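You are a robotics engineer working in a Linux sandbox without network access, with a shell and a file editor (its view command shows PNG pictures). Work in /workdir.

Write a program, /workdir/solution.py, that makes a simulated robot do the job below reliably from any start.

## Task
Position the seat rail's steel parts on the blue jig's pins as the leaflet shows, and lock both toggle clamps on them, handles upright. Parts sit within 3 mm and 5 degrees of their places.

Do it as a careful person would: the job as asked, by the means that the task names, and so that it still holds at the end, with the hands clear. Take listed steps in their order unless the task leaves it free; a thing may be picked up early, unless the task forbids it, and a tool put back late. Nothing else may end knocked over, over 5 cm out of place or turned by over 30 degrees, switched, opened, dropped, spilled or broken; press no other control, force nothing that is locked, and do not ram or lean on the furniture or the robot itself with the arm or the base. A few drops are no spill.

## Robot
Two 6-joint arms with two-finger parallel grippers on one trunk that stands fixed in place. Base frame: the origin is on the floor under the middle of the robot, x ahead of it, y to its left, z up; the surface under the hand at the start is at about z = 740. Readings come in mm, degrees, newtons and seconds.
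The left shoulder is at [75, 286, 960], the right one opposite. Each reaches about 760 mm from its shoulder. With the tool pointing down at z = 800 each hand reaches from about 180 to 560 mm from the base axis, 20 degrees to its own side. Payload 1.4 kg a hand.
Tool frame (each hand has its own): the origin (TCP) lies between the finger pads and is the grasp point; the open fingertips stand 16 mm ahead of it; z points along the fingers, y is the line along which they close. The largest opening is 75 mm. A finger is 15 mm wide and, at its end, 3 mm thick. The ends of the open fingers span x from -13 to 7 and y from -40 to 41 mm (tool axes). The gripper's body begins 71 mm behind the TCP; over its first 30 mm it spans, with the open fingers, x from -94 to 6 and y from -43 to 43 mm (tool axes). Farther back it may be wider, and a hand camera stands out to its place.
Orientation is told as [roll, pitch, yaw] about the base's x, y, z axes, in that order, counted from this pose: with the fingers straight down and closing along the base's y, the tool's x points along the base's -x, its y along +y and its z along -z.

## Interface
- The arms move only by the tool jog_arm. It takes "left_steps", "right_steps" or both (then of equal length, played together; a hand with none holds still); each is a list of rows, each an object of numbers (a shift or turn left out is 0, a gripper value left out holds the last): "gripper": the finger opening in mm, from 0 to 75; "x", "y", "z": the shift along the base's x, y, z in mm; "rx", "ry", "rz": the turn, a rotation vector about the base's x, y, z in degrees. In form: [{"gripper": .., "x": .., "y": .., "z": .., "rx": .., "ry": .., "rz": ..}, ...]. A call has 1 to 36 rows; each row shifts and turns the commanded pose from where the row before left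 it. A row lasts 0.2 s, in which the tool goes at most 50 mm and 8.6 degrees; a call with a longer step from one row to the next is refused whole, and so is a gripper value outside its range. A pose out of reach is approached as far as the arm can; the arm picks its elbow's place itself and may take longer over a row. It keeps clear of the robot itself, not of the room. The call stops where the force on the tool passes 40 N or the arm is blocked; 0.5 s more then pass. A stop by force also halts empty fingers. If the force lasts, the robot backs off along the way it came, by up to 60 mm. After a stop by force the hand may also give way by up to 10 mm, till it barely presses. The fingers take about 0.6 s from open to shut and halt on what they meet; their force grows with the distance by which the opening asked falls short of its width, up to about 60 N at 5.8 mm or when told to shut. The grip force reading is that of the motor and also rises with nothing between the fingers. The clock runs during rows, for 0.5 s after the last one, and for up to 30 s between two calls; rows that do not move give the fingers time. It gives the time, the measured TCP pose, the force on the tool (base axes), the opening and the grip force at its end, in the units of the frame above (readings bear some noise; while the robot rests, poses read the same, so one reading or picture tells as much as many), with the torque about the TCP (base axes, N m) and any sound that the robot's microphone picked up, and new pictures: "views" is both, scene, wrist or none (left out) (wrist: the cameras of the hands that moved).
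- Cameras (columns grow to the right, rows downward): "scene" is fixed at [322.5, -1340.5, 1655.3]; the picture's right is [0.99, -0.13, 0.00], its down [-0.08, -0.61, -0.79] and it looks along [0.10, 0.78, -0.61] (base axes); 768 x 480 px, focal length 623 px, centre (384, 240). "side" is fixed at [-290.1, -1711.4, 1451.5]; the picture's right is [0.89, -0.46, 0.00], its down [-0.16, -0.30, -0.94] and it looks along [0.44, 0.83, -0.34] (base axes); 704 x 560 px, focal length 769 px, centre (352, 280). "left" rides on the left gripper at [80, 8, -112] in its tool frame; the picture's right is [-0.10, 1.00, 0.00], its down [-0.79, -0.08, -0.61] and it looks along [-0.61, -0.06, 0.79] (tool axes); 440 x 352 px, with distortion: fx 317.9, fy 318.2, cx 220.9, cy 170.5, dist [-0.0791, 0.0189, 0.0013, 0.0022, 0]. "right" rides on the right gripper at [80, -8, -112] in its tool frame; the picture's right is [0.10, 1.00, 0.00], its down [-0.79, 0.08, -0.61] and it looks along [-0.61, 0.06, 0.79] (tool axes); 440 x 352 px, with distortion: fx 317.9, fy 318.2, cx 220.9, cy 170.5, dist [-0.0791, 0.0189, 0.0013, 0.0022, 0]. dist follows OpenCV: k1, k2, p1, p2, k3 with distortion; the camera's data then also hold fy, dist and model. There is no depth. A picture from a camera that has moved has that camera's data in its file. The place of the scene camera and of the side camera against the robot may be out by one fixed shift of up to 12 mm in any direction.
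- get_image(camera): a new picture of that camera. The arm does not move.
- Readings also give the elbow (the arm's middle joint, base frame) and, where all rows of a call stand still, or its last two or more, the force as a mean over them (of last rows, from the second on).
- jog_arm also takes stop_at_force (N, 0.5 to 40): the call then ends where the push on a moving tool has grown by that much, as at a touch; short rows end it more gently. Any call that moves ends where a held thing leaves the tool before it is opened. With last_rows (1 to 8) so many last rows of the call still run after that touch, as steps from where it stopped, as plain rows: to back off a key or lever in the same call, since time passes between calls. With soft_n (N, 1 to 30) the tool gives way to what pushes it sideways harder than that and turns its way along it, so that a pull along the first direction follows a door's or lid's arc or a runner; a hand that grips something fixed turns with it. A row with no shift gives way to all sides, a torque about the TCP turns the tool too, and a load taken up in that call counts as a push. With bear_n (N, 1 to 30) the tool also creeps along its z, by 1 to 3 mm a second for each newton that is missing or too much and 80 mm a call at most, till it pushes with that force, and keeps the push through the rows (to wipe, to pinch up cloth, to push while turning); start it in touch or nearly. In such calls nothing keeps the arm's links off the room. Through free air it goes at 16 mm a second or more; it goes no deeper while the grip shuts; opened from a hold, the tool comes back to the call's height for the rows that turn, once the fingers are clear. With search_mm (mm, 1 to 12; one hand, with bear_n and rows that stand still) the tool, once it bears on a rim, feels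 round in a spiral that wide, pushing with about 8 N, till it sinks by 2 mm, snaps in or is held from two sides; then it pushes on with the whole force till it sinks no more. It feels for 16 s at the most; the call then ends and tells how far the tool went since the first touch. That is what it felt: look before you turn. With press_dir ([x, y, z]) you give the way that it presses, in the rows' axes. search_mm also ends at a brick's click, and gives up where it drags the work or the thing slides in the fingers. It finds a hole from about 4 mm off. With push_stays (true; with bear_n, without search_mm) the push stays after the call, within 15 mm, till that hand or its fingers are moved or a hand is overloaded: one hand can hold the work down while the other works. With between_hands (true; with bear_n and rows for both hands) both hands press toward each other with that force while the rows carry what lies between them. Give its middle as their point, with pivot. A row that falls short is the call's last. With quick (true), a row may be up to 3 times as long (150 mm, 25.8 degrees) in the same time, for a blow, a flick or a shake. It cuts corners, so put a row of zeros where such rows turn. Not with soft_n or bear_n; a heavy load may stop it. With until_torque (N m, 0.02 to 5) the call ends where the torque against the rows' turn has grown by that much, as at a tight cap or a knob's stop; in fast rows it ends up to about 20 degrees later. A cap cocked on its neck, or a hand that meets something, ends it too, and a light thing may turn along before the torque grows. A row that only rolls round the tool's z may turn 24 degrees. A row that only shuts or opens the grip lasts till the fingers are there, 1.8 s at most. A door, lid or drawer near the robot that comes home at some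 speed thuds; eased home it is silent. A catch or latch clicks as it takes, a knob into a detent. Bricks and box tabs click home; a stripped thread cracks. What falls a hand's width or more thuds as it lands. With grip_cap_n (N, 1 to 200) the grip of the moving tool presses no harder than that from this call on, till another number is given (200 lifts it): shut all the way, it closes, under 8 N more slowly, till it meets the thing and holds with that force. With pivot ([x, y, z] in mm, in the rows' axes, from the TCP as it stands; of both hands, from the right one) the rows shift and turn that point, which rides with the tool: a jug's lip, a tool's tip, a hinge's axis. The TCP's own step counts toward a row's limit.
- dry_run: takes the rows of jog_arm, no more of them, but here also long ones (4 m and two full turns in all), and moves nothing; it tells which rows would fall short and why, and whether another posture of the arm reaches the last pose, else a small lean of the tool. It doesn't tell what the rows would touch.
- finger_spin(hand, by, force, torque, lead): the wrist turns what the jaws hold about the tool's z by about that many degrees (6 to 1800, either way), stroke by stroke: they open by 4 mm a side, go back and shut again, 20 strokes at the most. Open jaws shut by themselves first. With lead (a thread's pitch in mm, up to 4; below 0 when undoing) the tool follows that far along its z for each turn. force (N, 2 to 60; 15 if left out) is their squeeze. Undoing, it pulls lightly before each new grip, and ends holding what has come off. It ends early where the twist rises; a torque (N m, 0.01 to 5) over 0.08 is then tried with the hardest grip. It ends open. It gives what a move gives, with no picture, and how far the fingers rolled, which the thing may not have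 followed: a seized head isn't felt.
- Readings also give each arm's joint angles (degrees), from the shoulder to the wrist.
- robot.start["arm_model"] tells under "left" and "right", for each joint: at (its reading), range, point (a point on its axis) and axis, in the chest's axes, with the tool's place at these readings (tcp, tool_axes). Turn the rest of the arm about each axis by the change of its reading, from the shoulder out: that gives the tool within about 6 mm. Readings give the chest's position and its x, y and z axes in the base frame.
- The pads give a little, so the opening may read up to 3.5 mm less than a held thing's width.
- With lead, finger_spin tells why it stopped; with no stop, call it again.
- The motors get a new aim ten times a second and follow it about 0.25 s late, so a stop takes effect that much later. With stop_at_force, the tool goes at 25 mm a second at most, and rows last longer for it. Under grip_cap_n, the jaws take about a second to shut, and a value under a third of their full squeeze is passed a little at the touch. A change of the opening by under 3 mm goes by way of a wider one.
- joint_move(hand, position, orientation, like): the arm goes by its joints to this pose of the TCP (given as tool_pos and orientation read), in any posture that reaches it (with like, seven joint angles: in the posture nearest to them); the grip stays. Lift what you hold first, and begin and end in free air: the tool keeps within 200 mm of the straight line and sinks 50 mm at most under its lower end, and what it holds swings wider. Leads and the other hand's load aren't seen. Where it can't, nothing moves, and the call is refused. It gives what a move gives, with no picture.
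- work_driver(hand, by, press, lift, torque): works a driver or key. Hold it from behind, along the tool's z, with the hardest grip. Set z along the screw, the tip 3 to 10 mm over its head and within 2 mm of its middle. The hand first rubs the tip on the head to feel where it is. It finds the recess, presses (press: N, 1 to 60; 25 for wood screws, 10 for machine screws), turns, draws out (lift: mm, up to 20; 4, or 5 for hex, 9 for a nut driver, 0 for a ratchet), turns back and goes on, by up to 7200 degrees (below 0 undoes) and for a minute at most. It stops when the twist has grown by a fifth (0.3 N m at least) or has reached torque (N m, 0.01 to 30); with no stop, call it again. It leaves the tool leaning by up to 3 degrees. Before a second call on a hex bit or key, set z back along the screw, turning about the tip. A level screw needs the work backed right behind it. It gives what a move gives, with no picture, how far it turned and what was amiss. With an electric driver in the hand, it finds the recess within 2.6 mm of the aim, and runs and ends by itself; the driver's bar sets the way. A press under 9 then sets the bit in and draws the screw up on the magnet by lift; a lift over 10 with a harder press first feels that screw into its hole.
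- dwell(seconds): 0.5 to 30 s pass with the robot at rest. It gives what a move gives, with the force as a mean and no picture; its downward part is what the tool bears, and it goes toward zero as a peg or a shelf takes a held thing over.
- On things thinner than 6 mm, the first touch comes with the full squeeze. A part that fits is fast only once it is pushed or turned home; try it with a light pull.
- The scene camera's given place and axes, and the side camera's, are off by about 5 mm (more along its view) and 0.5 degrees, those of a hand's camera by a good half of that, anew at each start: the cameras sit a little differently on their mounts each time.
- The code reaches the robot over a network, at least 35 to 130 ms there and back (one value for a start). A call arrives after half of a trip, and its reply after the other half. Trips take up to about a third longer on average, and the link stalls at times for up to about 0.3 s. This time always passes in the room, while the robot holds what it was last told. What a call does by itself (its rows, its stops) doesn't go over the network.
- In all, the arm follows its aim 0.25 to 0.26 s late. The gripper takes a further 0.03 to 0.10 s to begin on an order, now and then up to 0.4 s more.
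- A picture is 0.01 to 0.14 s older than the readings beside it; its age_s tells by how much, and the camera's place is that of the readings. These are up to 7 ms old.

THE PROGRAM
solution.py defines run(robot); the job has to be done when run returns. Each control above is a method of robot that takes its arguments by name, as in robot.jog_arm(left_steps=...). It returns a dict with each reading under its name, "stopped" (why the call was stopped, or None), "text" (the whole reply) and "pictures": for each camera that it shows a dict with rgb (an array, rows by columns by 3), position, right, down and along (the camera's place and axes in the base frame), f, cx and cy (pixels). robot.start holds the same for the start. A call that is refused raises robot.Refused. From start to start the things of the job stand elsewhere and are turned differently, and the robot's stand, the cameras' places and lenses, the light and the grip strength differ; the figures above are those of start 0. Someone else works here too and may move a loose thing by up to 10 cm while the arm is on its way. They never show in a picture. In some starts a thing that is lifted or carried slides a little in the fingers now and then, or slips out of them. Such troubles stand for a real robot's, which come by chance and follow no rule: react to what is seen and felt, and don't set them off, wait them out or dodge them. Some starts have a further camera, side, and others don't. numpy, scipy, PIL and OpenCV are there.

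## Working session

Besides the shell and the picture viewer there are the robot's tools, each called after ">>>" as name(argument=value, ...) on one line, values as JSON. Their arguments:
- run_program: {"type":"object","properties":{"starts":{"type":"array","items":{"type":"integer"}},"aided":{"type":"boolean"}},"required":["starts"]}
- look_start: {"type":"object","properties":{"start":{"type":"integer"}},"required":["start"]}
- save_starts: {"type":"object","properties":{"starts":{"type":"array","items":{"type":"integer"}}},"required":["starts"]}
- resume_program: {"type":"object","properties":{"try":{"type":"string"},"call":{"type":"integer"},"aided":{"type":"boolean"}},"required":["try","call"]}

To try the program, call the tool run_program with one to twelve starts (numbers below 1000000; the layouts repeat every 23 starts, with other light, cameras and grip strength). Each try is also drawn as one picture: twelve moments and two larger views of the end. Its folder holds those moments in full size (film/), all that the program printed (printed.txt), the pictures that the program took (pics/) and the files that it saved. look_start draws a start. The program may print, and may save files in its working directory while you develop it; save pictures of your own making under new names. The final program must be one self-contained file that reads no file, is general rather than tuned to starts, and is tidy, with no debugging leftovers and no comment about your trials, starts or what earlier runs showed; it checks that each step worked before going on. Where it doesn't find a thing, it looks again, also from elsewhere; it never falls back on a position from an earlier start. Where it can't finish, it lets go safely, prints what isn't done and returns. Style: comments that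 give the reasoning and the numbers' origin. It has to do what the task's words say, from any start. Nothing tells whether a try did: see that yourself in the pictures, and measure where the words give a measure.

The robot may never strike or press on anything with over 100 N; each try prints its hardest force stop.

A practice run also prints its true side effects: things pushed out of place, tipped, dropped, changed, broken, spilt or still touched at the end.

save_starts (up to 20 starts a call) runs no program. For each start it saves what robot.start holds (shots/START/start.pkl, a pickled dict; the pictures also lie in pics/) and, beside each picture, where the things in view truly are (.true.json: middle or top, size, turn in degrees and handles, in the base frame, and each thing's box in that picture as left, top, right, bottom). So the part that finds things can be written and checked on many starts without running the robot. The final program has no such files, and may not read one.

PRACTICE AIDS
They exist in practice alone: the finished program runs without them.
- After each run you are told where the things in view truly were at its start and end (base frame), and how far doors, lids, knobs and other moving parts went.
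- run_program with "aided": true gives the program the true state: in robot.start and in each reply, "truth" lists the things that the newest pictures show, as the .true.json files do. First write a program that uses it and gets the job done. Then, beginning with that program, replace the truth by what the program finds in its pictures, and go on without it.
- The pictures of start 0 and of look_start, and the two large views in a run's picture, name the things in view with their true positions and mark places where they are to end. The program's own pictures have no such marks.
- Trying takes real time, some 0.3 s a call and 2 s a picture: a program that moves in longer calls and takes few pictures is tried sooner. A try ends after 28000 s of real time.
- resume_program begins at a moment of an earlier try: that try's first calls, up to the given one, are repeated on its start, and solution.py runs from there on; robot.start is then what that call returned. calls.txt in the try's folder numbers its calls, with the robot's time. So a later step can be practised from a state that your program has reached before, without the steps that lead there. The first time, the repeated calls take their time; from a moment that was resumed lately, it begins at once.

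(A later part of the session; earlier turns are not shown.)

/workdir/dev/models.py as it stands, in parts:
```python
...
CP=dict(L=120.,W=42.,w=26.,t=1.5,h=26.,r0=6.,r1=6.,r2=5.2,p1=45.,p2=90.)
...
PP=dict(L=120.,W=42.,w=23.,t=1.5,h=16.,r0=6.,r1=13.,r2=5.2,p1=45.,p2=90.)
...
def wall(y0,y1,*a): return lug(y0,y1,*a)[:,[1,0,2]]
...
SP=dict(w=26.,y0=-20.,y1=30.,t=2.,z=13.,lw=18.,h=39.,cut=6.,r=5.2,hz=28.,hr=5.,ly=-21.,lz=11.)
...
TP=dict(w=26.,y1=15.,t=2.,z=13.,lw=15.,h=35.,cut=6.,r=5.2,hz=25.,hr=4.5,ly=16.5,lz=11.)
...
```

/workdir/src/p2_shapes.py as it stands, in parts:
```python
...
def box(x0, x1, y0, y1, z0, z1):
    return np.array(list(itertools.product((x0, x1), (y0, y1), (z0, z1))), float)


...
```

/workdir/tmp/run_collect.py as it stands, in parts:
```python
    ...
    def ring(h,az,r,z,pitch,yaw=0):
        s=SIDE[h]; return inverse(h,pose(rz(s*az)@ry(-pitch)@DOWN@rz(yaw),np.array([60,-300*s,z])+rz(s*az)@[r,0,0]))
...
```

```bash
cd /workdir && cat tmp/p.py tmp/run_collect.py tmp/c.py dev/models.py dev/fitdev.py; ls shots/0 shots/0/pics; cat shots/0/pics/*scene*.true.json | head -120
```

```text
exec(open('/workdir/dev/fitdev.py').read()); exec(open('/workdir/dev/models.py').read())
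LAY=pickle.load(open('/workdir/tmp/layouts.pkl','rb'))
def views():
    for s in (0,5,12,13,9,22):
        for e in pickle.load(open(f'/workdir/tmp/cal{s}.pkl','rb')): yield s,e
def mk(e):
    v=View(e['pic']); v.mask=e['mask']; sm=cv2.GaussianBlur(v.rgb.astype(np.float32),(0,0),0.6); r,g,b=cv2.split(np.log(sm+3+.2*float(np.median(sm)))); v.feat=cv2.merge([(r+g+b)/3,2*g-r-b,1.2*(r-b)]); return v
things={'channel':(channel,dict(CP,w=25.4,r0=6.7,r1=6.7,r2=4.9),0,'L W w h r0 r1 r2 p1 p2'),'panel':(panel,dict(PP,w=23.1,r0=6.4,r1=13.5,r2=4.9),0,'L W w h r0 r1 r2 p1 p2'),
'bulkhead':(bulkhead,dict(BP,y0=-16,y1=19.3,t=1.6,h=22.5,cut=4.7,r=5.5),2.4,'w y0 y1 t h cut r hz hr'),'seat':(seat,dict(SP,y1=29.6,t=1.5,z=13.5,lw=16.4,ly=-21.5,r=4.6),4,'w y0 y1 t z lw h cut r hz hr ly'),
'belt':(belt,dict(TP,w=25.5,t=1.5,z=13.5,lw=13.5,r=4.6),0,'w y1 t z lw h cut r hz hr ly'),'nut':(nut,NP,0,'R h r'),
'jig':(jig,dict(JP,px=61.3,py=204,pz=12.2,bx=22.8,bw=8.9,b1=22,b2=67,b3=108,bz=33.6,cr=8.15,cz=29.2,pr=4.7,sr=5,lz=90,lc=78,sz=57.8,sc=47.8,rx=23.5,ry0=143.5,ry1=191.6,rz=74,lx0=-58,lx1=-44,ly=65.3,ox=48,oy=191.2,orr=6.9),0,' '.join(k for k in JP if k not in('p1','p2')))}
ims=[]; J=Shape(*jig(things['jig'][1]),step=20)
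for name in sys.argv[1:]:
    b,p,oy,fr=things[name]; sh=Shape(*b(p),step=2 if name!='jig' else 4); obs=[]; far=330 if name in('channel','panel') else 260
    for s,e in views():
        Tj=inv(e['cam'])@pose(None,[*LAY[s]['jig'][:2],740])
        if name=='jig':
            if e['jig'] is not None and np.linalg.norm(Tj[:3,3])<300 and len(obs)<60: obs.append(dict(view=mk(e),T=e['jig'],prior=(e['jig'],[2,2,2,.4,.4,.4]),q=1))
            continue
        for n,X,Y,yaw in LAY[s]['parts']:
            if n!=name: continue
            T=inv(e['cam'])@pose(rz(yaw-90+(30*0 if n=='nut' else 0)),[X,Y,740])@pose(None,[0,-oy,0])
            if name=='nut': T=T@pose(rz(30))
            if np.linalg.norm(T[:3,3])>far: continue
            v=mk(e); k,_=v.visible(sh,T,[(J,Tj)])
            if len(k)<(150 if far>300 else 0.3*len(sh.X)): continue
            c=[]
            for fl in ((0,180) if name in('seat','bulkhead') else (0,)):
                T1=T@pose(None,[0,oy,0])@pose(rz(fl))@pose(None,[0,-oy,0])
                o=dict(view=v,T=coarse(v,sh,T1,R=6,roll=(0,),zoom=(0,)),others=[(J,Tj)],prior=(T1,[2,2,1.,.25,.25,.7]),fl=fl,T0=T1); v.maps={}
                bundle(b,p,[],[o],[3,2],step=2,verbose=False); c.append(o)
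            obs.append(max(c,key=lambda o:o.get('q',0)))
    n0=len(obs); obs=[o for o in obs if o.get('q',0)>.45]; st=1.5 if name!='jig' else 4
    p=bundle(b,p,fr.split(),obs,[3,3,2,2],step=st,verbose=False,psig=1.5)
    obs=[o for o in obs if o['q']>.55]
    p=bundle(b,p,fr.split(),obs,[2,2,2,1.5,1.5,1.5,1.5],step=st,psig=1.5)
    print(name,n0,len(obs),'q',np.mean([o['q'] for o in obs]).round(2),{o.get('fl') for o in obs},'offset',np.mean([(inv(o['prior'][0])@o['T'])[:3,3] for o in obs],0))
    sh=Shape(*b(p),step=2); obs.sort(key=lambda o:np.linalg.norm(o['T'][:3,3]))
    ims+=[draw(o['view'],[(sh,o['T'],())],k=4 if far<300 else 3,crop=440) for o in obs[:8:2]]
mont(ims,'/workdir/tmp/m_%s.jpg'%sys.argv[1])
import pickle
def run(robot):
    arms={h:Arm(robot,h) for h in HANDS}; log=[]; truth={}
    def note(r):
        t=r.get('truth'); 
        for x in (t['things'] if isinstance(t,dict) else t or []): truth[(x['name'],tuple(x['centre']))]=x
    note(robot.start)
    def snap(h,tag):
        r=robot.get_image(camera=h); note(r); a=arms[h]
        log.append(dict(hand=h,q=a.q.copy(),gap=a.gap,pic=r['pictures'][h],tag=tag,way=np.sign(a.q-prev[h])))
    prev={}
    def go(h,path):
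        a=arms[h]; prev[h]=path[-2] if len(path)>1 else a.q.copy()
        try: a.glide(path)
        except Stopped as e: print('stopped',e)
        err.append(path[-1]-a.q)
    err=[]
    def ring(h,az,r,z,pitch,yaw=0):
        s=SIDE[h]; return inverse(h,pose(rz(s*az)@ry(-pitch)@DOWN@rz(yaw),np.array([60,-300*s,z])+rz(s*az)@[r,0,0]))
    park={h:ring(h,-25,200,1040,5) for h in HANDS}
    for h in HANDS: go(h,[park[h]])
    log.append(dict(hand='scene',pic=robot.get_image(camera='scene')['pictures']['scene'],tag='scene'))
    for h in HANDS:
        for az,r,z,p in ((-45,210,1030,0),(5,210,1030,0),(55,230,1030,0),(50,300,1050,20),(5,300,1050,20),(-40,300,1050,20)):
            go(h,[ring(h,az,r,z,p)]); snap(h,'survey')
        go(h,[park[h]])
    T=list(truth.values()); piv={t['name'][0]:np.array(t['pivot']) for t in T if 'pivot' in t}
    J=lying(*((piv['r']+piv['y'])/2)[:2],0)
    obst=[(SHELF,np.eye(4)),(Body([box(-65,65,-270,270,0,180)]),J),(Body([box(130,400,-600,600,0,270)]),J)]
    def clear(h,q):
        B=hand_balls(75); X=carry(forward(h,q),B[:,:3])
        return min([(b.distance(carry(inv(S),X))-B[:,3]).min() for b,S in obst]+[(X[:,2]-B[:,3]).min()-780])
    def high(q): return np.array([q[0],10,90,65,90,q[5]])
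    def ok(h,a,b): return all(clear(h,a+(b-a)*t)>12 for t in np.linspace(0,1,14))
    def visit(h,target,dist,tag,yaws,pitches):
        for _ in range(60):
            az=math.degrees(math.atan2(target[1]+300*SIDE[h],target[0]-60))
            R=rz(az+RANDOM.uniform(*yaws))@ry(-RANDOM.uniform(*pitches))@DOWN; d=RANDOM.uniform(*dist)
            Tt=pose(R,target-R@(MOUNT[h][:3,3]+d*np.array([-.35,0,.94]))); q=inverse(h,Tt)
            if leeway(q)<3 or clear(h,q)<18: continue
            a=arms[h].q
            for path in ([q],[high(a),q],[high(q),q],[high(a),high(q),q]):
                if all(ok(h,u,v) for u,v in zip([a]+path,path)): go(h,path); snap(h,tag); return True
    for h in HANDS:
        for i in range(9): visit(h,carry(J,np.array([0,RANDOM.uniform(-90,90),30])),(230,480),'jig',(-100,100),(-10,45))
        seen=set()
        for t in T:
            if 'size' in t and t['name']!='leaflet' and (t['centre'][1]<0)==(h=='right') and t['name'] not in seen:
                for yaws in ((-100,-50),(-30,30),(50,100)):
                    if visit(h,np.array(t['centre']),(230,300) if t['size'][0]>100 else (190,220),(t['name'],t['centre']),yaws,(-5,35)): seen.add(t['name'])
        go(h,[high(arms[h].q),park[h]])
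    print(len(log),np.round(np.std(err,0),2),np.round(np.mean(err,0),2))
    pickle.dump(dict(log=log,truth=list(truth.values())),open('log.pkl','wb'))
exec(open('/workdir/dev/env.py').read())
ims=[]; st={}
for s in (0,5,12,13,9,22):
    for v in calviews(s):
        C=inv(v.cam); free=(v.mask==0)&(v.outline(SHELF,C,6)==0)
        t=v.tones[free]; t=t[t[:,1]>np.percentile(t[:,1],60)]; ref=np.median(t,0)
        grip=np.median(v.tones[cv2.erode(v.mask,np.ones((15,15),np.uint8))>0],0)
        st.setdefault('ref',[]).append(ref); st.setdefault('grip-ref',[]).append(grip-ref)
        Tj=C@lying(*LAY[s]['jig']); hid=v.outline(JIG.body,Tj,3)
        m=(v.outline(Body(JIG.body.solids[:1]),Tj,0)>0)&(v.outline(Body(JIG.body.solids[1:]),Tj,2)==0)&free
        if m.sum()>300: st.setdefault('plate',[]).append(np.median(v.tones[m],0)-ref)
        for k,T in truths(s):
            m=(cv2.erode(v.outline(k.body,C@T,0),np.ones((3,3),np.uint8))>0)&free&(hid==0)
            if m.sum()>100: st.setdefault(k.name,[]).append(np.median(v.tones[m],0)-ref)
        if v.e['tag']=='survey' and s in (13,22) and free.mean()>.3 and len(ims)<36 and RANDOM.random()<.3:
            d=v.tones-ref; ims+=[(255*(v.rgb/255.)**.7).astype(np.uint8)]+[np.repeat(np.clip(128+d[...,i:i+1]*g,0,255).astype(np.uint8),3,2) for i,g in ((1,300),(2,300))]
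for k,x in st.items(): print(k,len(x),*np.percentile(x,[2,50,98],axis=0).T)
mont([cv2.resize(i,None,fx=.7,fy=.7,interpolation=cv2.INTER_AREA) for i in ims[:18]],cols=6)
GP=dict(xt=3.5,xtb=-7.,zt=17.,tt=2.6,xk=2.,zk=-2.,tk=7.8,x2=1.5,z2=-45.,t2=25.,xb=1.,zb=-57.,tb=25.5,far=-75.,yin=0.,rx=2.,rz0=-64.,ry=-42.,sx=0.,sz=-72.,sy=42.,farz=-57.)
def gripper(p,gap=75,s=1):
    S=[]
    far=lambda z: p['xtb']+(p['far']-p['xtb'])*(z-p['zt'])/(p['farz']-p['zt'])
    for f in (-1,1):
        lv=[(p['xt'],p['zt'],p['tt'],p['xtb']),(p['xk'],p['zk'],p['tk'],far(p['zk'])),(p['x2'],p['z2'],p['t2'],far(p['z2'])),(p['xb'],p['zb'],p['tb'],far(p['zb']))]
        sec=[np.array([[x,0,z],[x,t,z],[b,t,z],[b,0,z]]) for x,z,t,b in lv]
        for a,b in zip(sec,sec[1:]):
            V=np.vstack([a,b]); V[:,1]=f*(V[:,1]+gap/2+p['yin']); S.append(V)
    S.append(box(-30,p['rx'],-gap/2-p['tb'],-gap/2-p['ry'],p['rz0'],p['zb']))
    S.append(box(-30,p['rx'],-gap/2+3,-gap/2-p['ry'],p['sz'],p['rz0']))
    S.append(box(-80,p['sx'],-p['sy'],p['sy'],-100,p['sz']+4))
    return [V*[1,s,1] for V in S],[]
JP=dict(px=62.,py=212.,pz=12.,bx=22.,bw=8.,b1=22.5,b2=67.5,b3=112.5,bz=32.,cr=7.5,cz=31.,pr=5.,sr=5.5,lz=95.,lc=80.,sz=56.,sc=44.,tip=1.5,p1=45.,p2=90.,rx=23.,ry0=145.,ry1=195.,rz=76.,lx0=-57.,lx1=-40.,ly=62.,ox=48.,oy=198.,orr=7.5)
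def jig(p):
    S=[box(-p['px'],p['px'],-p['py'],p['py'],0,p['pz'])]; C=[]
    for s in (-1,1):
        for b in ('b1','b2','b3'): S.append(box(-p['bx'],p['bx'],s*p[b]-p['bw'],s*p[b]+p['bw'],p['pz'],p['bz']))
        S.append(box(-p['rx'],p['rx'],s*p['ry0'],s*p['ry1'],p['pz'],p['rz']))
        for t in (-1,1): C.append(ring([t*p['ox'],s*p['oy'],p['pz']+1],p['orr']))
    for y,k in ((-p['p2'],'l'),(-p['p1'],'s'),(0,'l'),(p['p1'],'s'),(p['p2'],'l')):
        r=p['pr' if k=='l' else 'sr']
        S.append(lathe(0,y,[(p['cr'],p['pz']),(p['cr'],p['cz'])]))
        S.append(lathe(0,y,[(r,p['cz']),(r,p[k+'c']),(p['tip'],p[k+'z'])]))
    C.append((np.array([[p['lx0'],-p['ly'],p['pz']],[p['lx0'],p['ly'],p['pz']],[p['lx1'],p['ly'],p['pz']],[p['lx1'],-p['ly'],p['pz']],[p['lx0'],-p['ly'],p['pz']]])+[0,0,.2],np.array([0,0,1.])))
    return S,C
def setmask(v,M):
    for V in gripper(GP2,v.gap,SIDE[v.hand])[0]:
        V=np.vstack([V]+[(V+np.roll(V,k,0))/2 for k in (1,2,3,4)])
        cv2.fillConvexPoly(v.mask,cv2.convexHull(np.rint(v.project(carry(inv(M),V))).astype(np.int32)),1)
    v.mask=cv2.dilate(v.mask,np.ones((9,9),np.uint8)); v.mask[300:]=1
GP2=dict(GP,xt=6.7,xtb=-7.,zt=16.2,tt=2.4,xk=6.,zk=-10.,tk=7.5,x2=5.,z2=-48.,t2=25.,xb=4.6,zb=-60.,tb=26.5,far=-76.,yin=0.,rx=5.,rz0=-67.,ry=-33.,farz=-57.)
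def mount3(h):
    p=pickle.load(open('/workdir/tmp/grip.pkl','rb')); m=h[0].upper(); C=pose(None,[80,0,-112])
    return inv(C@twist([p[m+str(i)]*(1 if i<3 else .12) for i in range(6)])@inv(C))@mount(h)
CP=dict(L=120.,W=42.,w=26.,t=1.5,h=26.,r0=6.,r1=6.,r2=5.2,p1=45.,p2=90.)
def channel(p):
    L,W,w,t,h=(p[k] for k in 'L W w t h'.split())
    S=[box(-w,w,-L,L,0,t)]
    for s in (-1,1): S+=[box(s*(w-t),s*w,-L,L,t,h-t),box(s*(w-t),s*W,-L,L,h-t,h)]
    return S,[ring([0,y,t],p[r]) for y,r in ((0,'r0'),(p['p1'],'r1'),(-p['p1'],'r1'),(p['p2'],'r2'),(-p['p2'],'r2'))]
PP=dict(L=120.,W=42.,w=23.,t=1.5,h=16.,r0=6.,r1=13.,r2=5.2,p1=45.,p2=90.)
def panel(p):
    L,W,w,t,h=(p[k] for k in 'L W w t h'.split())
    S=[box(-w,w,-L,L,h-t,h)]
    for s in (-1,1): S+=[box(s*(w-t),s*w,-L,L,t,h-t),box(s*(w-t),s*W,-L,L,0,t)]
    return S,[ring([0,y,h],p[r]) for y,r in ((0,'r0'),(p['p1'],'r1'),(-p['p1'],'r1'),(p['p2'],'r2'),(-p['p2'],'r2'))]
def wall(y0,y1,*a): return lug(y0,y1,*a)[:,[1,0,2]]
BP=dict(w=24.5,y0=-17.,y1=18.,t=2.,tb=1.5,h=23.,cut=4.,r=6.,hz=13.,hr=5.)
def bulkhead(p):
    return [box(-p['w'],p['w'],p['y0'],p['y1'],0,p['tb']),wall(p['y1'],p['y1']+p['t'],p['w'],0,p['h'],p['cut'])],[ring([0,0,p['tb']],p['r']),ring([0,p['y1']+p['t'],p['hz']],p['hr'],1),(ring([0,p['y1'],p['hz']],p['hr'],1)[0],np.array([0,-1.,0]))]
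SP=dict(w=26.,y0=-20.,y1=30.,t=2.,z=13.,lw=18.,h=39.,cut=6.,r=5.2,hz=28.,hr=5.,ly=-21.,lz=11.)
def seat(p):
    S=[box(-p['w'],p['w'],p['y0'],p['y1'],p['z']-p['t'],p['z']),wall(p['ly'],p['ly']+p['t'],p['lw'],p['lz'],p['h'],p['cut'])]
    S+=[box(s*(p['w']-p['t']),s*p['w'],p['y0'],p['y1'],0,p['z']-p['t']) for s in (-1,1)]
    return S,[ring([0,0,p['z']],p['r']),ring([0,p['ly']+p['t'],p['hz']],p['hr'],1),(ring([0,p['ly'],p['hz']],p['hr'],1)[0],np.array([0,-1.,0]))]
TP=dict(w=26.,y1=15.,t=2.,z=13.,lw=15.,h=35.,cut=6.,r=5.2,hz=25.,hr=4.5,ly=16.5,lz=11.)
def belt(p):
    S=[box(-p['w'],p['w'],-p['y1'],p['y1'],p['z']-p['t'],p['z'])]; C=[ring([0,0,p['z']],p['r'])]
    for s in (-1,1):
        S+=[box(s*(p['w']-p['t']),s*p['w'],-p['y1'],p['y1'],0,p['z']-p['t']),wall(s*p['ly'],s*(p['ly']-p['t']),p['lw'],p['lz'],p['h'],p['cut'])]
        C+=[(ring([0,s*y,p['hz']],p['hr'],1)[0],np.array([0,n*s,0.])) for y,n in ((p['ly'],1),(p['ly']-p['t'],-1))]
    return S,C
NP=dict(R=11.,h=10.,r=5.5)
def nut(p): return [lathe(0,0,[(p['R'],0),(p['R'],p['h'])],6)],[ring([0,0,p['h']],p['r'])]
import sys,pickle; sys.path.insert(0,'/workdir/dev')
exec(open('/workdir/dev/kin.py').read()); exec(open('/workdir/dev/vis.py').read())
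from mont import mont
np.set_printoptions(precision=2,suppress=True,linewidth=170)
def draw(view,items,k=2,gamma=0.7,crop=None):
    im=cv2.resize((255*(view.rgb/255.)**gamma).astype(np.uint8),None,fx=k,fy=k,interpolation=cv2.INTER_CUBIC); allp=[]
    for shape,T,others in items:
        idx,_=view.visible(shape,T,others); uv=(view.project(carry(T,shape.X[idx]))+.5)*k-.5; allp.append(uv)
        for u in uv: cv2.circle(im,tuple(np.rint(u*16).astype(int)),10,(255,0,0),-1,cv2.LINE_AA,4)
    if crop and len(allp[0]):
        c=(allp[0].min(0)+allp[0].max(0))/2; x=int(np.clip(c[0]-crop/2,0,im.shape[1]-crop)); y=int(np.clip(c[1]-crop/2,0,im.shape[0]-crop)); im=im[y:y+crop,x:x+crop]
    return im
def allV(sc): return np.vstack(list(sc[0])+[c for c,_ in sc[1]])
def bundle(build,par,free,obs,reaches,step=3.,psig=3.,verbose=True):
    """obs: list of dict(view,T,prior(T0, sig6) optional, kw)"""
    par=dict(par); p0=dict(par)
    for reach in reaches:
        H=np.diag([1/psig**2]*len(free)); g=np.array([(p0[k]-par[k])/psig**2 for k in free]); loc=[]; cache={}; tot=[0,0]
        for o in obs:
            kw=o.get('kw',{}); key=str(kw)
            if key not in cache:
                sc=build(par,**kw); V=allV(sc); cache[key]=(Shape(*sc,step=step),[(allV(build({**par,k:par[k]+.01},**kw))-V)/.01 for k in free])
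            sh,dV=cache[key]; v=o['view']; T=o['T']; k,sil=v.visible(sh,T,o.get('others',()))
            if o.get('only'): m=o['only'](sh,k); k=k[m]; sil=sil[m]
            if len(k)<5: loc.append(None); continue
            P=carry(T,sh.X[k]); uv,n,sc=v.normals(P,sh.D[k]@T[:3,:3].T); off,w=v.edges(uv,n,reach)
            w=w*np.minimum(sh.span[k]*sc/4,1)*np.where(sil|(sh.kind[k]==2),1,.4)/(1+(off/(0.3*reach))**2)**2/0.25
            G=np.c_[n*v.f,-(n*v.f*P[:,:2]).sum(1)/P[:,2]]/P[:,2:]; Go=G@T[:3,:3]
            A=np.c_[Go,np.radians(np.cross(sh.X[k],Go))]; i,j,f=(a[k] for a in sh.ij)
            B=np.array([((d[i]*(1-f[:,None])+d[j]*f[:,None])*Go).sum(1) for d in dV]).T.reshape(len(k),len(free))
            Haa=A.T@(A*w[:,None])+1e-3*np.eye(6); ga=A.T@(w*off)
            if 'prior' in o:
                T0,sig=o['prior']; E=inv(T)@T0; Haa+=np.diag(1/np.array(sig)**2); ga+=np.r_[E[:3,3],rotvec(E)]/np.array(sig)**2
            Hab=A.T@(B*w[:,None]); Hi=np.linalg.inv(Haa)
            H=H+B.T@(B*w[:,None])-Hab.T@Hi@Hab; g=g+B.T@(w*off)-Hab.T@Hi@ga; loc.append((Hi,ga,Hab)); tot[0]+=(w*off**2).sum(); tot[1]+=w.sum(); o['q']=((np.abs(off)<.8)&(w>.2)).mean(); o['n']=len(k)
        d=np.linalg.solve(H,g) if len(free) else np.zeros(0)
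        for k,x in zip(free,d): par[k]+=x
        for o,l in zip(obs,loc):
            if l: o['T']=o['T']@twist(l[0]@(l[1]-l[2]@d))
    if verbose:
        sd=np.sqrt(np.diag(np.linalg.inv(H))) if len(free) else []
        print('rms %.2f'%np.sqrt(tot[0]/tot[1]),', '.join('%s=%.2f(%.2f)'%(k,par[k],s) for k,s in zip(free,sd)))
    return par
def mount(h):
    s=SIDE[h]; U,_,Vt=np.linalg.svd(np.c_[[.1*s,1,0],[-.79,.08*s,-.61],[-.61,.06*s,.79]]); return pose(U@Vt,[80,-8*s,-112])
def load(fn):
    out=[]
    for r in pickle.load(open(fn,'rb')):
        for h in ('left','right'):
            if h in r['pictures']:
                v=View(r['pictures'][h]); v.hand=h; v.r=r; v.tool=tool(r,h); v.gap=r[h+'_finger_gap']; v.tag=r.get('tag'); out.append(v)
    return out
def coarse(v,sh,T,R=36,roll=(-4,-2,0,2,4),zoom=(-.06,-.03,0,.03,.06)):
    k,sil=v.visible(sh,T)
    if len(k)<10: return T
    k=k[::max(1,len(k)//400)]; best=(-1e9,T)
    sh2=np.mgrid[-R:R+1:2,-R:R+1:2].reshape(2,-1).T; c=carry(T,sh.X[k]).mean(0); e=c/np.linalg.norm(c)
    for r in roll:
      for z in zoom:
        T1=twist(np.r_[c*z,e*r])@T; P=carry(T1,sh.X[k]); uv,n,sc=v.normals(P,sh.D[k]@T1[:3,:3].T)
        s=v.support(uv+sh2[:,None],n,1.2)@np.minimum(sh.span[k]*sc/4,1); i=s.argmax()
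        if s[i]>best[0]:
            m=uv.mean(0); a,b=v.rays([m,m+sh2[i]]); best=(s[i],twist(np.r_[0,0,0,np.degrees(np.cross(a/np.linalg.norm(a),b/np.linalg.norm(b)))])@T1)
    return best[1]
shots/0:
pics
start.pkl

shots/0/pics:
000_left.json
000_left.png
000_left.true.json
000_right.json
000_right.png
000_right.true.json
000_scene.json
000_scene.png
000_scene.true.json
000_side.json
000_side.png
000_side.true.json
{"time_s": 0.0, "things": [{"name": "deep rail channel", "centre": [574.0, 275.0, 753.0], "size": [240.0, 84.0, 26.0], "yaw": -179.0, "tilt": 0, "foot_top_z": [740.0, 766.0], "box": [353, 127, 438, 151]}, {"name": "shallow closing panel", "centre": [405.0, -606.0, 748.0], "size": [240.0, 84.0, 16.0], "yaw": -94.0, "tilt": 0, "foot_top_z": [740.0, 756.0], "box": [349, 330, 403, 442]}, {"name": "dark bulkhead", "centre": [405.0, -232.0, 751.0], "size": [37.0, 49.0, 23.0], "yaw": 85.0, "tilt": 0, "foot_top_z": [740.0, 763.0], "box": [344, 243, 365, 262]}, {"name": "weld nut", "centre": [371.0, -301.0, 745.0], "size": [19.0, 22.0, 10.0], "yaw": 10.0, "tilt": 0, "foot_top_z": [740.0, 750.0], "box": [338, 271, 347, 280]}, {"name": "seat bracket", "centre": [403.0, 106.0, 759.0], "size": [51.0, 52.0, 39.0], "yaw": -98.0, "tilt": 0, "foot_top_z": [740.0, 779.0], "box": [332, 161, 352, 183]}, {"name": "dark bulkhead", "centre": [394.0, -47.0, 751.0], "size": [37.0, 49.0, 23.0], "yaw": -98.0, "tilt": 0, "foot_top_z": [740.0, 763.0], "box": [333, 206, 353, 215]}, {"name": "weld nut", "centre": [347.0, -174.0, 745.0], "size": [19.0, 22.0, 10.0], "yaw": 47.0, "tilt": 0, "foot_top_z": [740.0, 750.0], "box": [323, 237, 332, 246]}, {"name": "seat bracket", "centre": [546.0, -476.0, 759.0], "size": [51.0, 52.0, 39.0], "yaw": -147.0, "tilt": 0, "foot_top_z": [740.0, 779.0],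 "box": [418, 304, 453, 339]}, {"name": "belt bracket", "centre": [393.0, -375.0, 757.0], "size": [33.0, 52.0, 35.0], "yaw": -152.0, "tilt": 0, "foot_top_z": [740.0, 775.0], "box": [343, 282, 368, 309]}, {"name": "yellow toggle clamp arm", "centre": [532.0, -359.0, 891.0], "moves": "turns", "axis": [1.0, 0.0, 0.0], "pivot": [532.0, -365.0, 848.0], "now": 88.0, "shut_open": [-3.0, 91.0], "box": [415, 218, 426, 256]}, {"name": "red toggle clamp arm", "centre": [532.0, -40.0, 891.0], "moves": "turns", "axis": [-1.0, 0.0, 0.0], "pivot": [532.0, -35.0, 848.0], "now": 88.0, "shut_open": [-3.0, 91.0], "box": [395, 144, 403, 172]}, {"name": "red toggle clamp", "centre": [532.0, 24.0, 851.0], "handles": [[532.0, 43.0, 850.0]], "moves": "turns", "axis": [-1.0, 0.0, 0.0], "pivot": [532.0, -35.0, 848.0], "now": 88.0, "shut_open": [0.0, 88.0], "box": [388, 145, 400, 171]}, {"name": "yellow toggle clamp", "centre": [532.0, -423.0, 851.0], "handles": [[532.0, -443.0, 850.0]], "moves": "turns", "axis": [1.0, 0.0, 0.0], "pivot": [532.0, -365.0, 848.0], "now": 88.0, "shut_open": [0.0, 88.0], "box": [418, 243, 435, 285]}]}
```

View /workdir/tmp/m_channel.jpg

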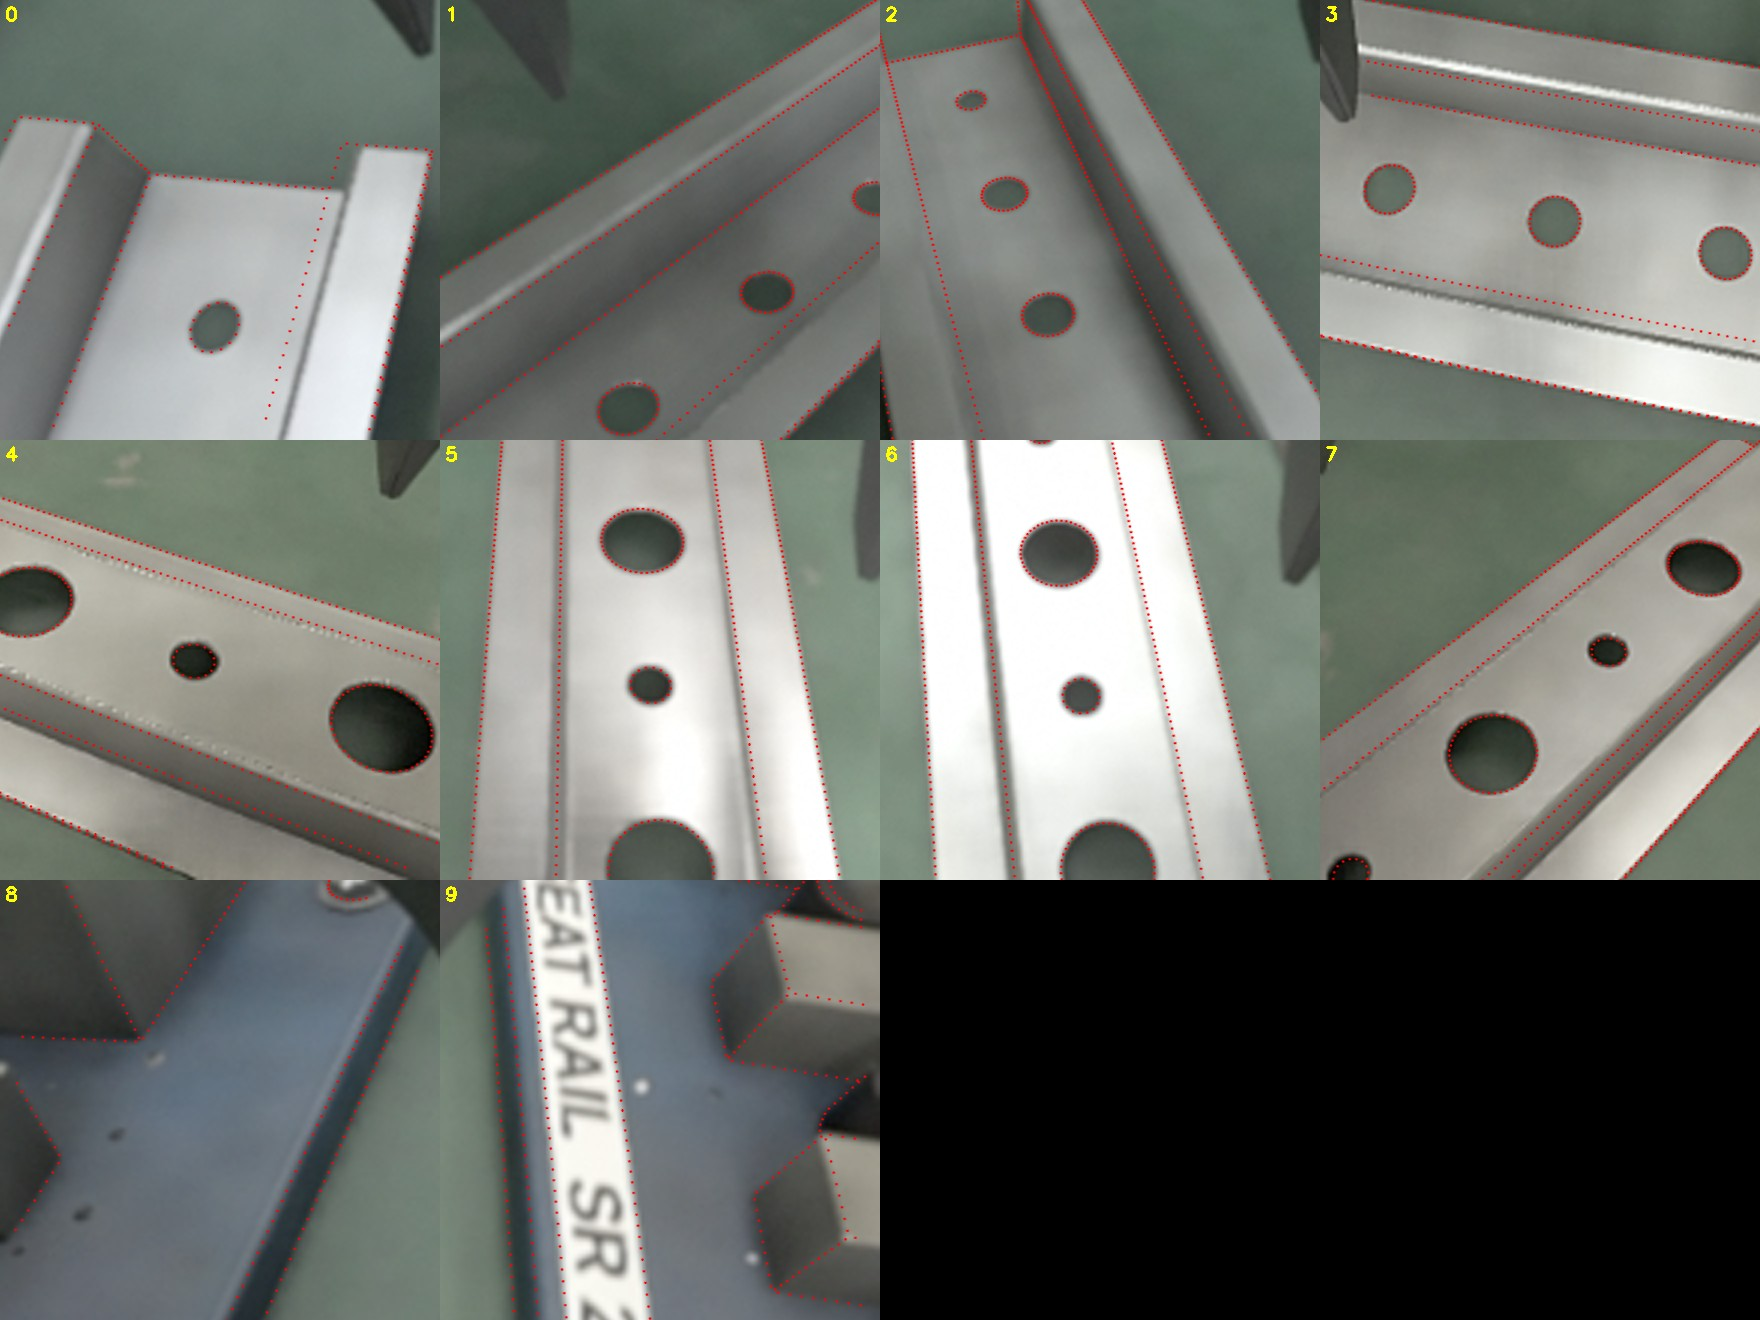

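View /workdir/start0/pics/000_scene.png

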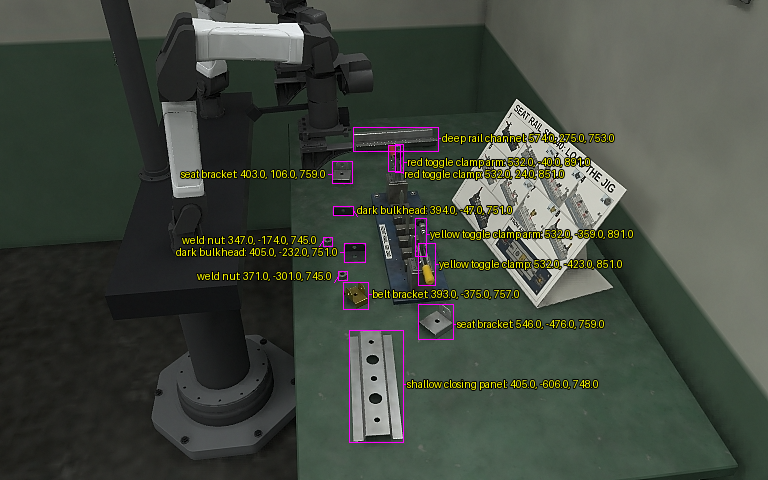

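```bash
cd /workdir && cat >> dev/models.py <<'EOF'
def ext(y0,y1,prof): return np.array([[x,y,z] for y in (y0,y1) for x,z in prof],float)
def channel(p):
    L,W,w,w1,t,h=(p[k] for k in 'L W w w1 t h'.split())
    S=[ext(-L,L,[(-w,0),(w,0),(w,t),(-w,t)])]
    for s in (-1,1): S+=[ext(-L,L,[(s*(w-t),t),(s*w,t),(s*w1,h-t),(s*(w1-t),h-t)]),box(s*(w1-t),s*W,-L,L,h-t,h)]
    return S,[ring([0,y,t],p[r]) for y,r in ((0,'r0'),(p['p1'],'r1'),(-p['p1'],'r1'),(p['p2'],'r2'),(-p['p2'],'r2'))]
def panel(p):
    L,W,w,w1,t,h=(p[k] for k in 'L W w w1 t h'.split())
    S=[box(-w,w,-L,L,h-t,h)]
    for s in (-1,1): S+=[ext(-L,L,[(s*(w-t),h-t),(s*w,h-t),(s*w1,t),(s*(w1-t),t)]),box(s*(w1-t),s*W,-L,L,0,t)]
    return S,[ring([0,y,h],p[r]) for y,r in ((0,'r0'),(p['p1'],'r1'),(-p['p1'],'r1'),(p['p2'],'r2'),(-p['p2'],'r2'))]
def skirt(p,s,y0,y1): return ext(y0,y1,[(s*(p['w']-p['t']),p['z']-p['t']),(s*p['w'],p['z']-p['t']),(s*p['w1'],0),(s*(p['w1']-p['t']),0)])
def seat(p):
    S=[box(-p['w'],p['w'],p['y0'],p['y1'],p['z']-p['t'],p['z']),wall(p['ly'],p['ly']+p['t'],p['lw'],p['lz'],p['h'],p['cut'])]
    S+=[skirt(p,s,p['y0'],p['y1']) for s in (-1,1)]
    return S,[ring([0,0,p['z']],p['r']),ring([0,p['ly']+p['t'],p['hz']],p['hr'],1),(ring([0,p['ly'],p['hz']],p['hr'],1)[0],np.array([0,-1.,0]))]
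def belt(p):
    S=[box(-p['w'],p['w'],-p['y1'],p['y1'],p['z']-p['t'],p['z'])]; C=[ring([0,0,p['z']],p['r'])]
    for s in (-1,1):
        S+=[skirt(p,s,-p['y1'],p['y1']),wall(s*p['ly'],s*(p['ly']-p['t']),p['lw'],p['lz'],p['h'],p['cut'])]
        C+=[(ring([0,s*y,p['hz']],p['hr'],1)[0],np.array([0,n*s,0.])) for y,n in ((p['ly'],1),(p['ly']-p['t'],-1))]
    return S,C
EOF
python3 - <<'EOF'
s=open('/workdir/tmp/p.py').read()
s=s.replace("dict(CP,w=25.4,r0=6.7,r1=6.7,r2=4.9),0,'L W w h r0 r1 r2 p1 p2'","dict(CP,w=26.4,w1=28.5,r0=6.7,r1=6.7,r2=4.9),0,'L W w w1 h r0 r1 r2 p1 p2'")
s=s.replace("dict(PP,w=23.1,r0=6.4,r1=13.5,r2=4.9),0,'L W w h r0 r1 r2 p1 p2'","dict(PP,w=22,w1=24,r0=5.4,r1=11.5,r2=4.5),0,'L W w w1 h r0 r1 r2 p1 p2'")
s=s.replace("dict(SP,y1=29.6,t=1.5,z=13.5,lw=16.4,ly=-21.5,r=4.6),4,'w y0","dict(SP,w=24,w1=26,y1=29.6,t=1.5,z=13.5,lw=16.4,ly=-21.5,r=4.6),4,'w w1 y0")
s=s.replace("dict(TP,w=25.5,t=1.5,z=13.5,lw=13.5,r=4.6),0,'w y1","dict(TP,w=24,w1=26,t=1.5,z=13.5,lw=13.5,r=4.6),0,'w w1 y1")
s=s.replace("<300 and len(obs)<60","<400 and len(obs)<60")
open('/workdir/tmp/p.py','w').write(s)
EOF
export OMP_NUM_THREADS=1; (python3 tmp/p.py channel panel jig > tmp/o1.txt 2>&1 &  python3 tmp/p.py seat belt nut > tmp/o2.txt 2>&1; wait); cat tmp/o1.txt tmp/o2.txt
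```

```text
rms 0.17 L=120.26(0.12), W=42.24(0.05), w=26.46(0.03), w1=28.94(0.04), h=25.89(0.04), r0=6.71(0.04), r1=6.75(0.03), r2=4.85(0.04), p1=45.11(0.06), p2=90.25(0.11)
channel 21 20 q 0.68 {0} offset [ 0.44  0.41 -0.14]
rms 0.18 L=120.00(0.12), W=41.95(0.04), w=21.83(0.03), w1=24.55(0.03), h=14.82(0.05), r0=4.89(0.04), r1=11.25(0.02), r2=3.81(0.05), p1=44.86(0.05), p2=89.94(0.11)
panel 22 22 q 0.81 {0} offset [ 0.27  0.34 -0.11]
rms 0.21 px=60.91(0.03), py=203.79(0.07), pz=12.08(0.03), bx=22.71(0.02), bw=8.94(0.01), b1=22.01(0.02), b2=66.98(0.02), b3=107.87(0.03), bz=33.88(0.04), cr=8.03(0.02), cz=29.26(0.05), pr=4.83(0.02), sr=4.92(0.03), lz=89.64(0.11), lc=78.12(0.24), sz=57.77(0.12), sc=47.49(0.23), tip=1.60(0.05), rx=23.36(0.03), ry0=143.55(0.03), ry1=194.19(0.05), rz=73.33(0.05), lx0=-58.48(0.03), lx1=-44.00(0.03), ly=65.39(0.04), ox=47.71(0.09), oy=191.19(0.08), orr=6.77(0.05)
jig 60 59 q 0.7 {None} offset [-0.22  0.04  0.31]
rms 0.20 w=23.62(0.05), w1=26.22(0.07), y0=-19.92(0.09), y1=29.42(0.09), t=1.58(0.05), z=12.14(0.09), lw=16.71(0.08), h=39.03(0.13), cut=5.89(0.14), r=4.46(0.06), hz=28.77(0.15), hr=5.19(0.09), ly=-21.58(0.09)
seat 12 12 q 0.68 {0} offset [ 0.51  0.41 -0.14]
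rms 0.25 w=23.49(0.07), w1=25.63(0.06), y1=14.80(0.04), t=1.53(0.05), z=12.44(0.08), lw=12.49(0.04), h=34.57(0.11), cut=5.81(0.10), r=3.57(0.08), hz=24.57(0.10), hr=4.35(0.06), ly=16.61(0.05)
belt 13 10 q 0.59 {0} offset [ 0.27  0.08 -0.35]
rms 0.21 R=10.89(0.03), h=9.54(0.11), r=4.82(0.03)
nut 18 18 q 0.77 {0} offset [-0.18  0.15 -0.23]
```

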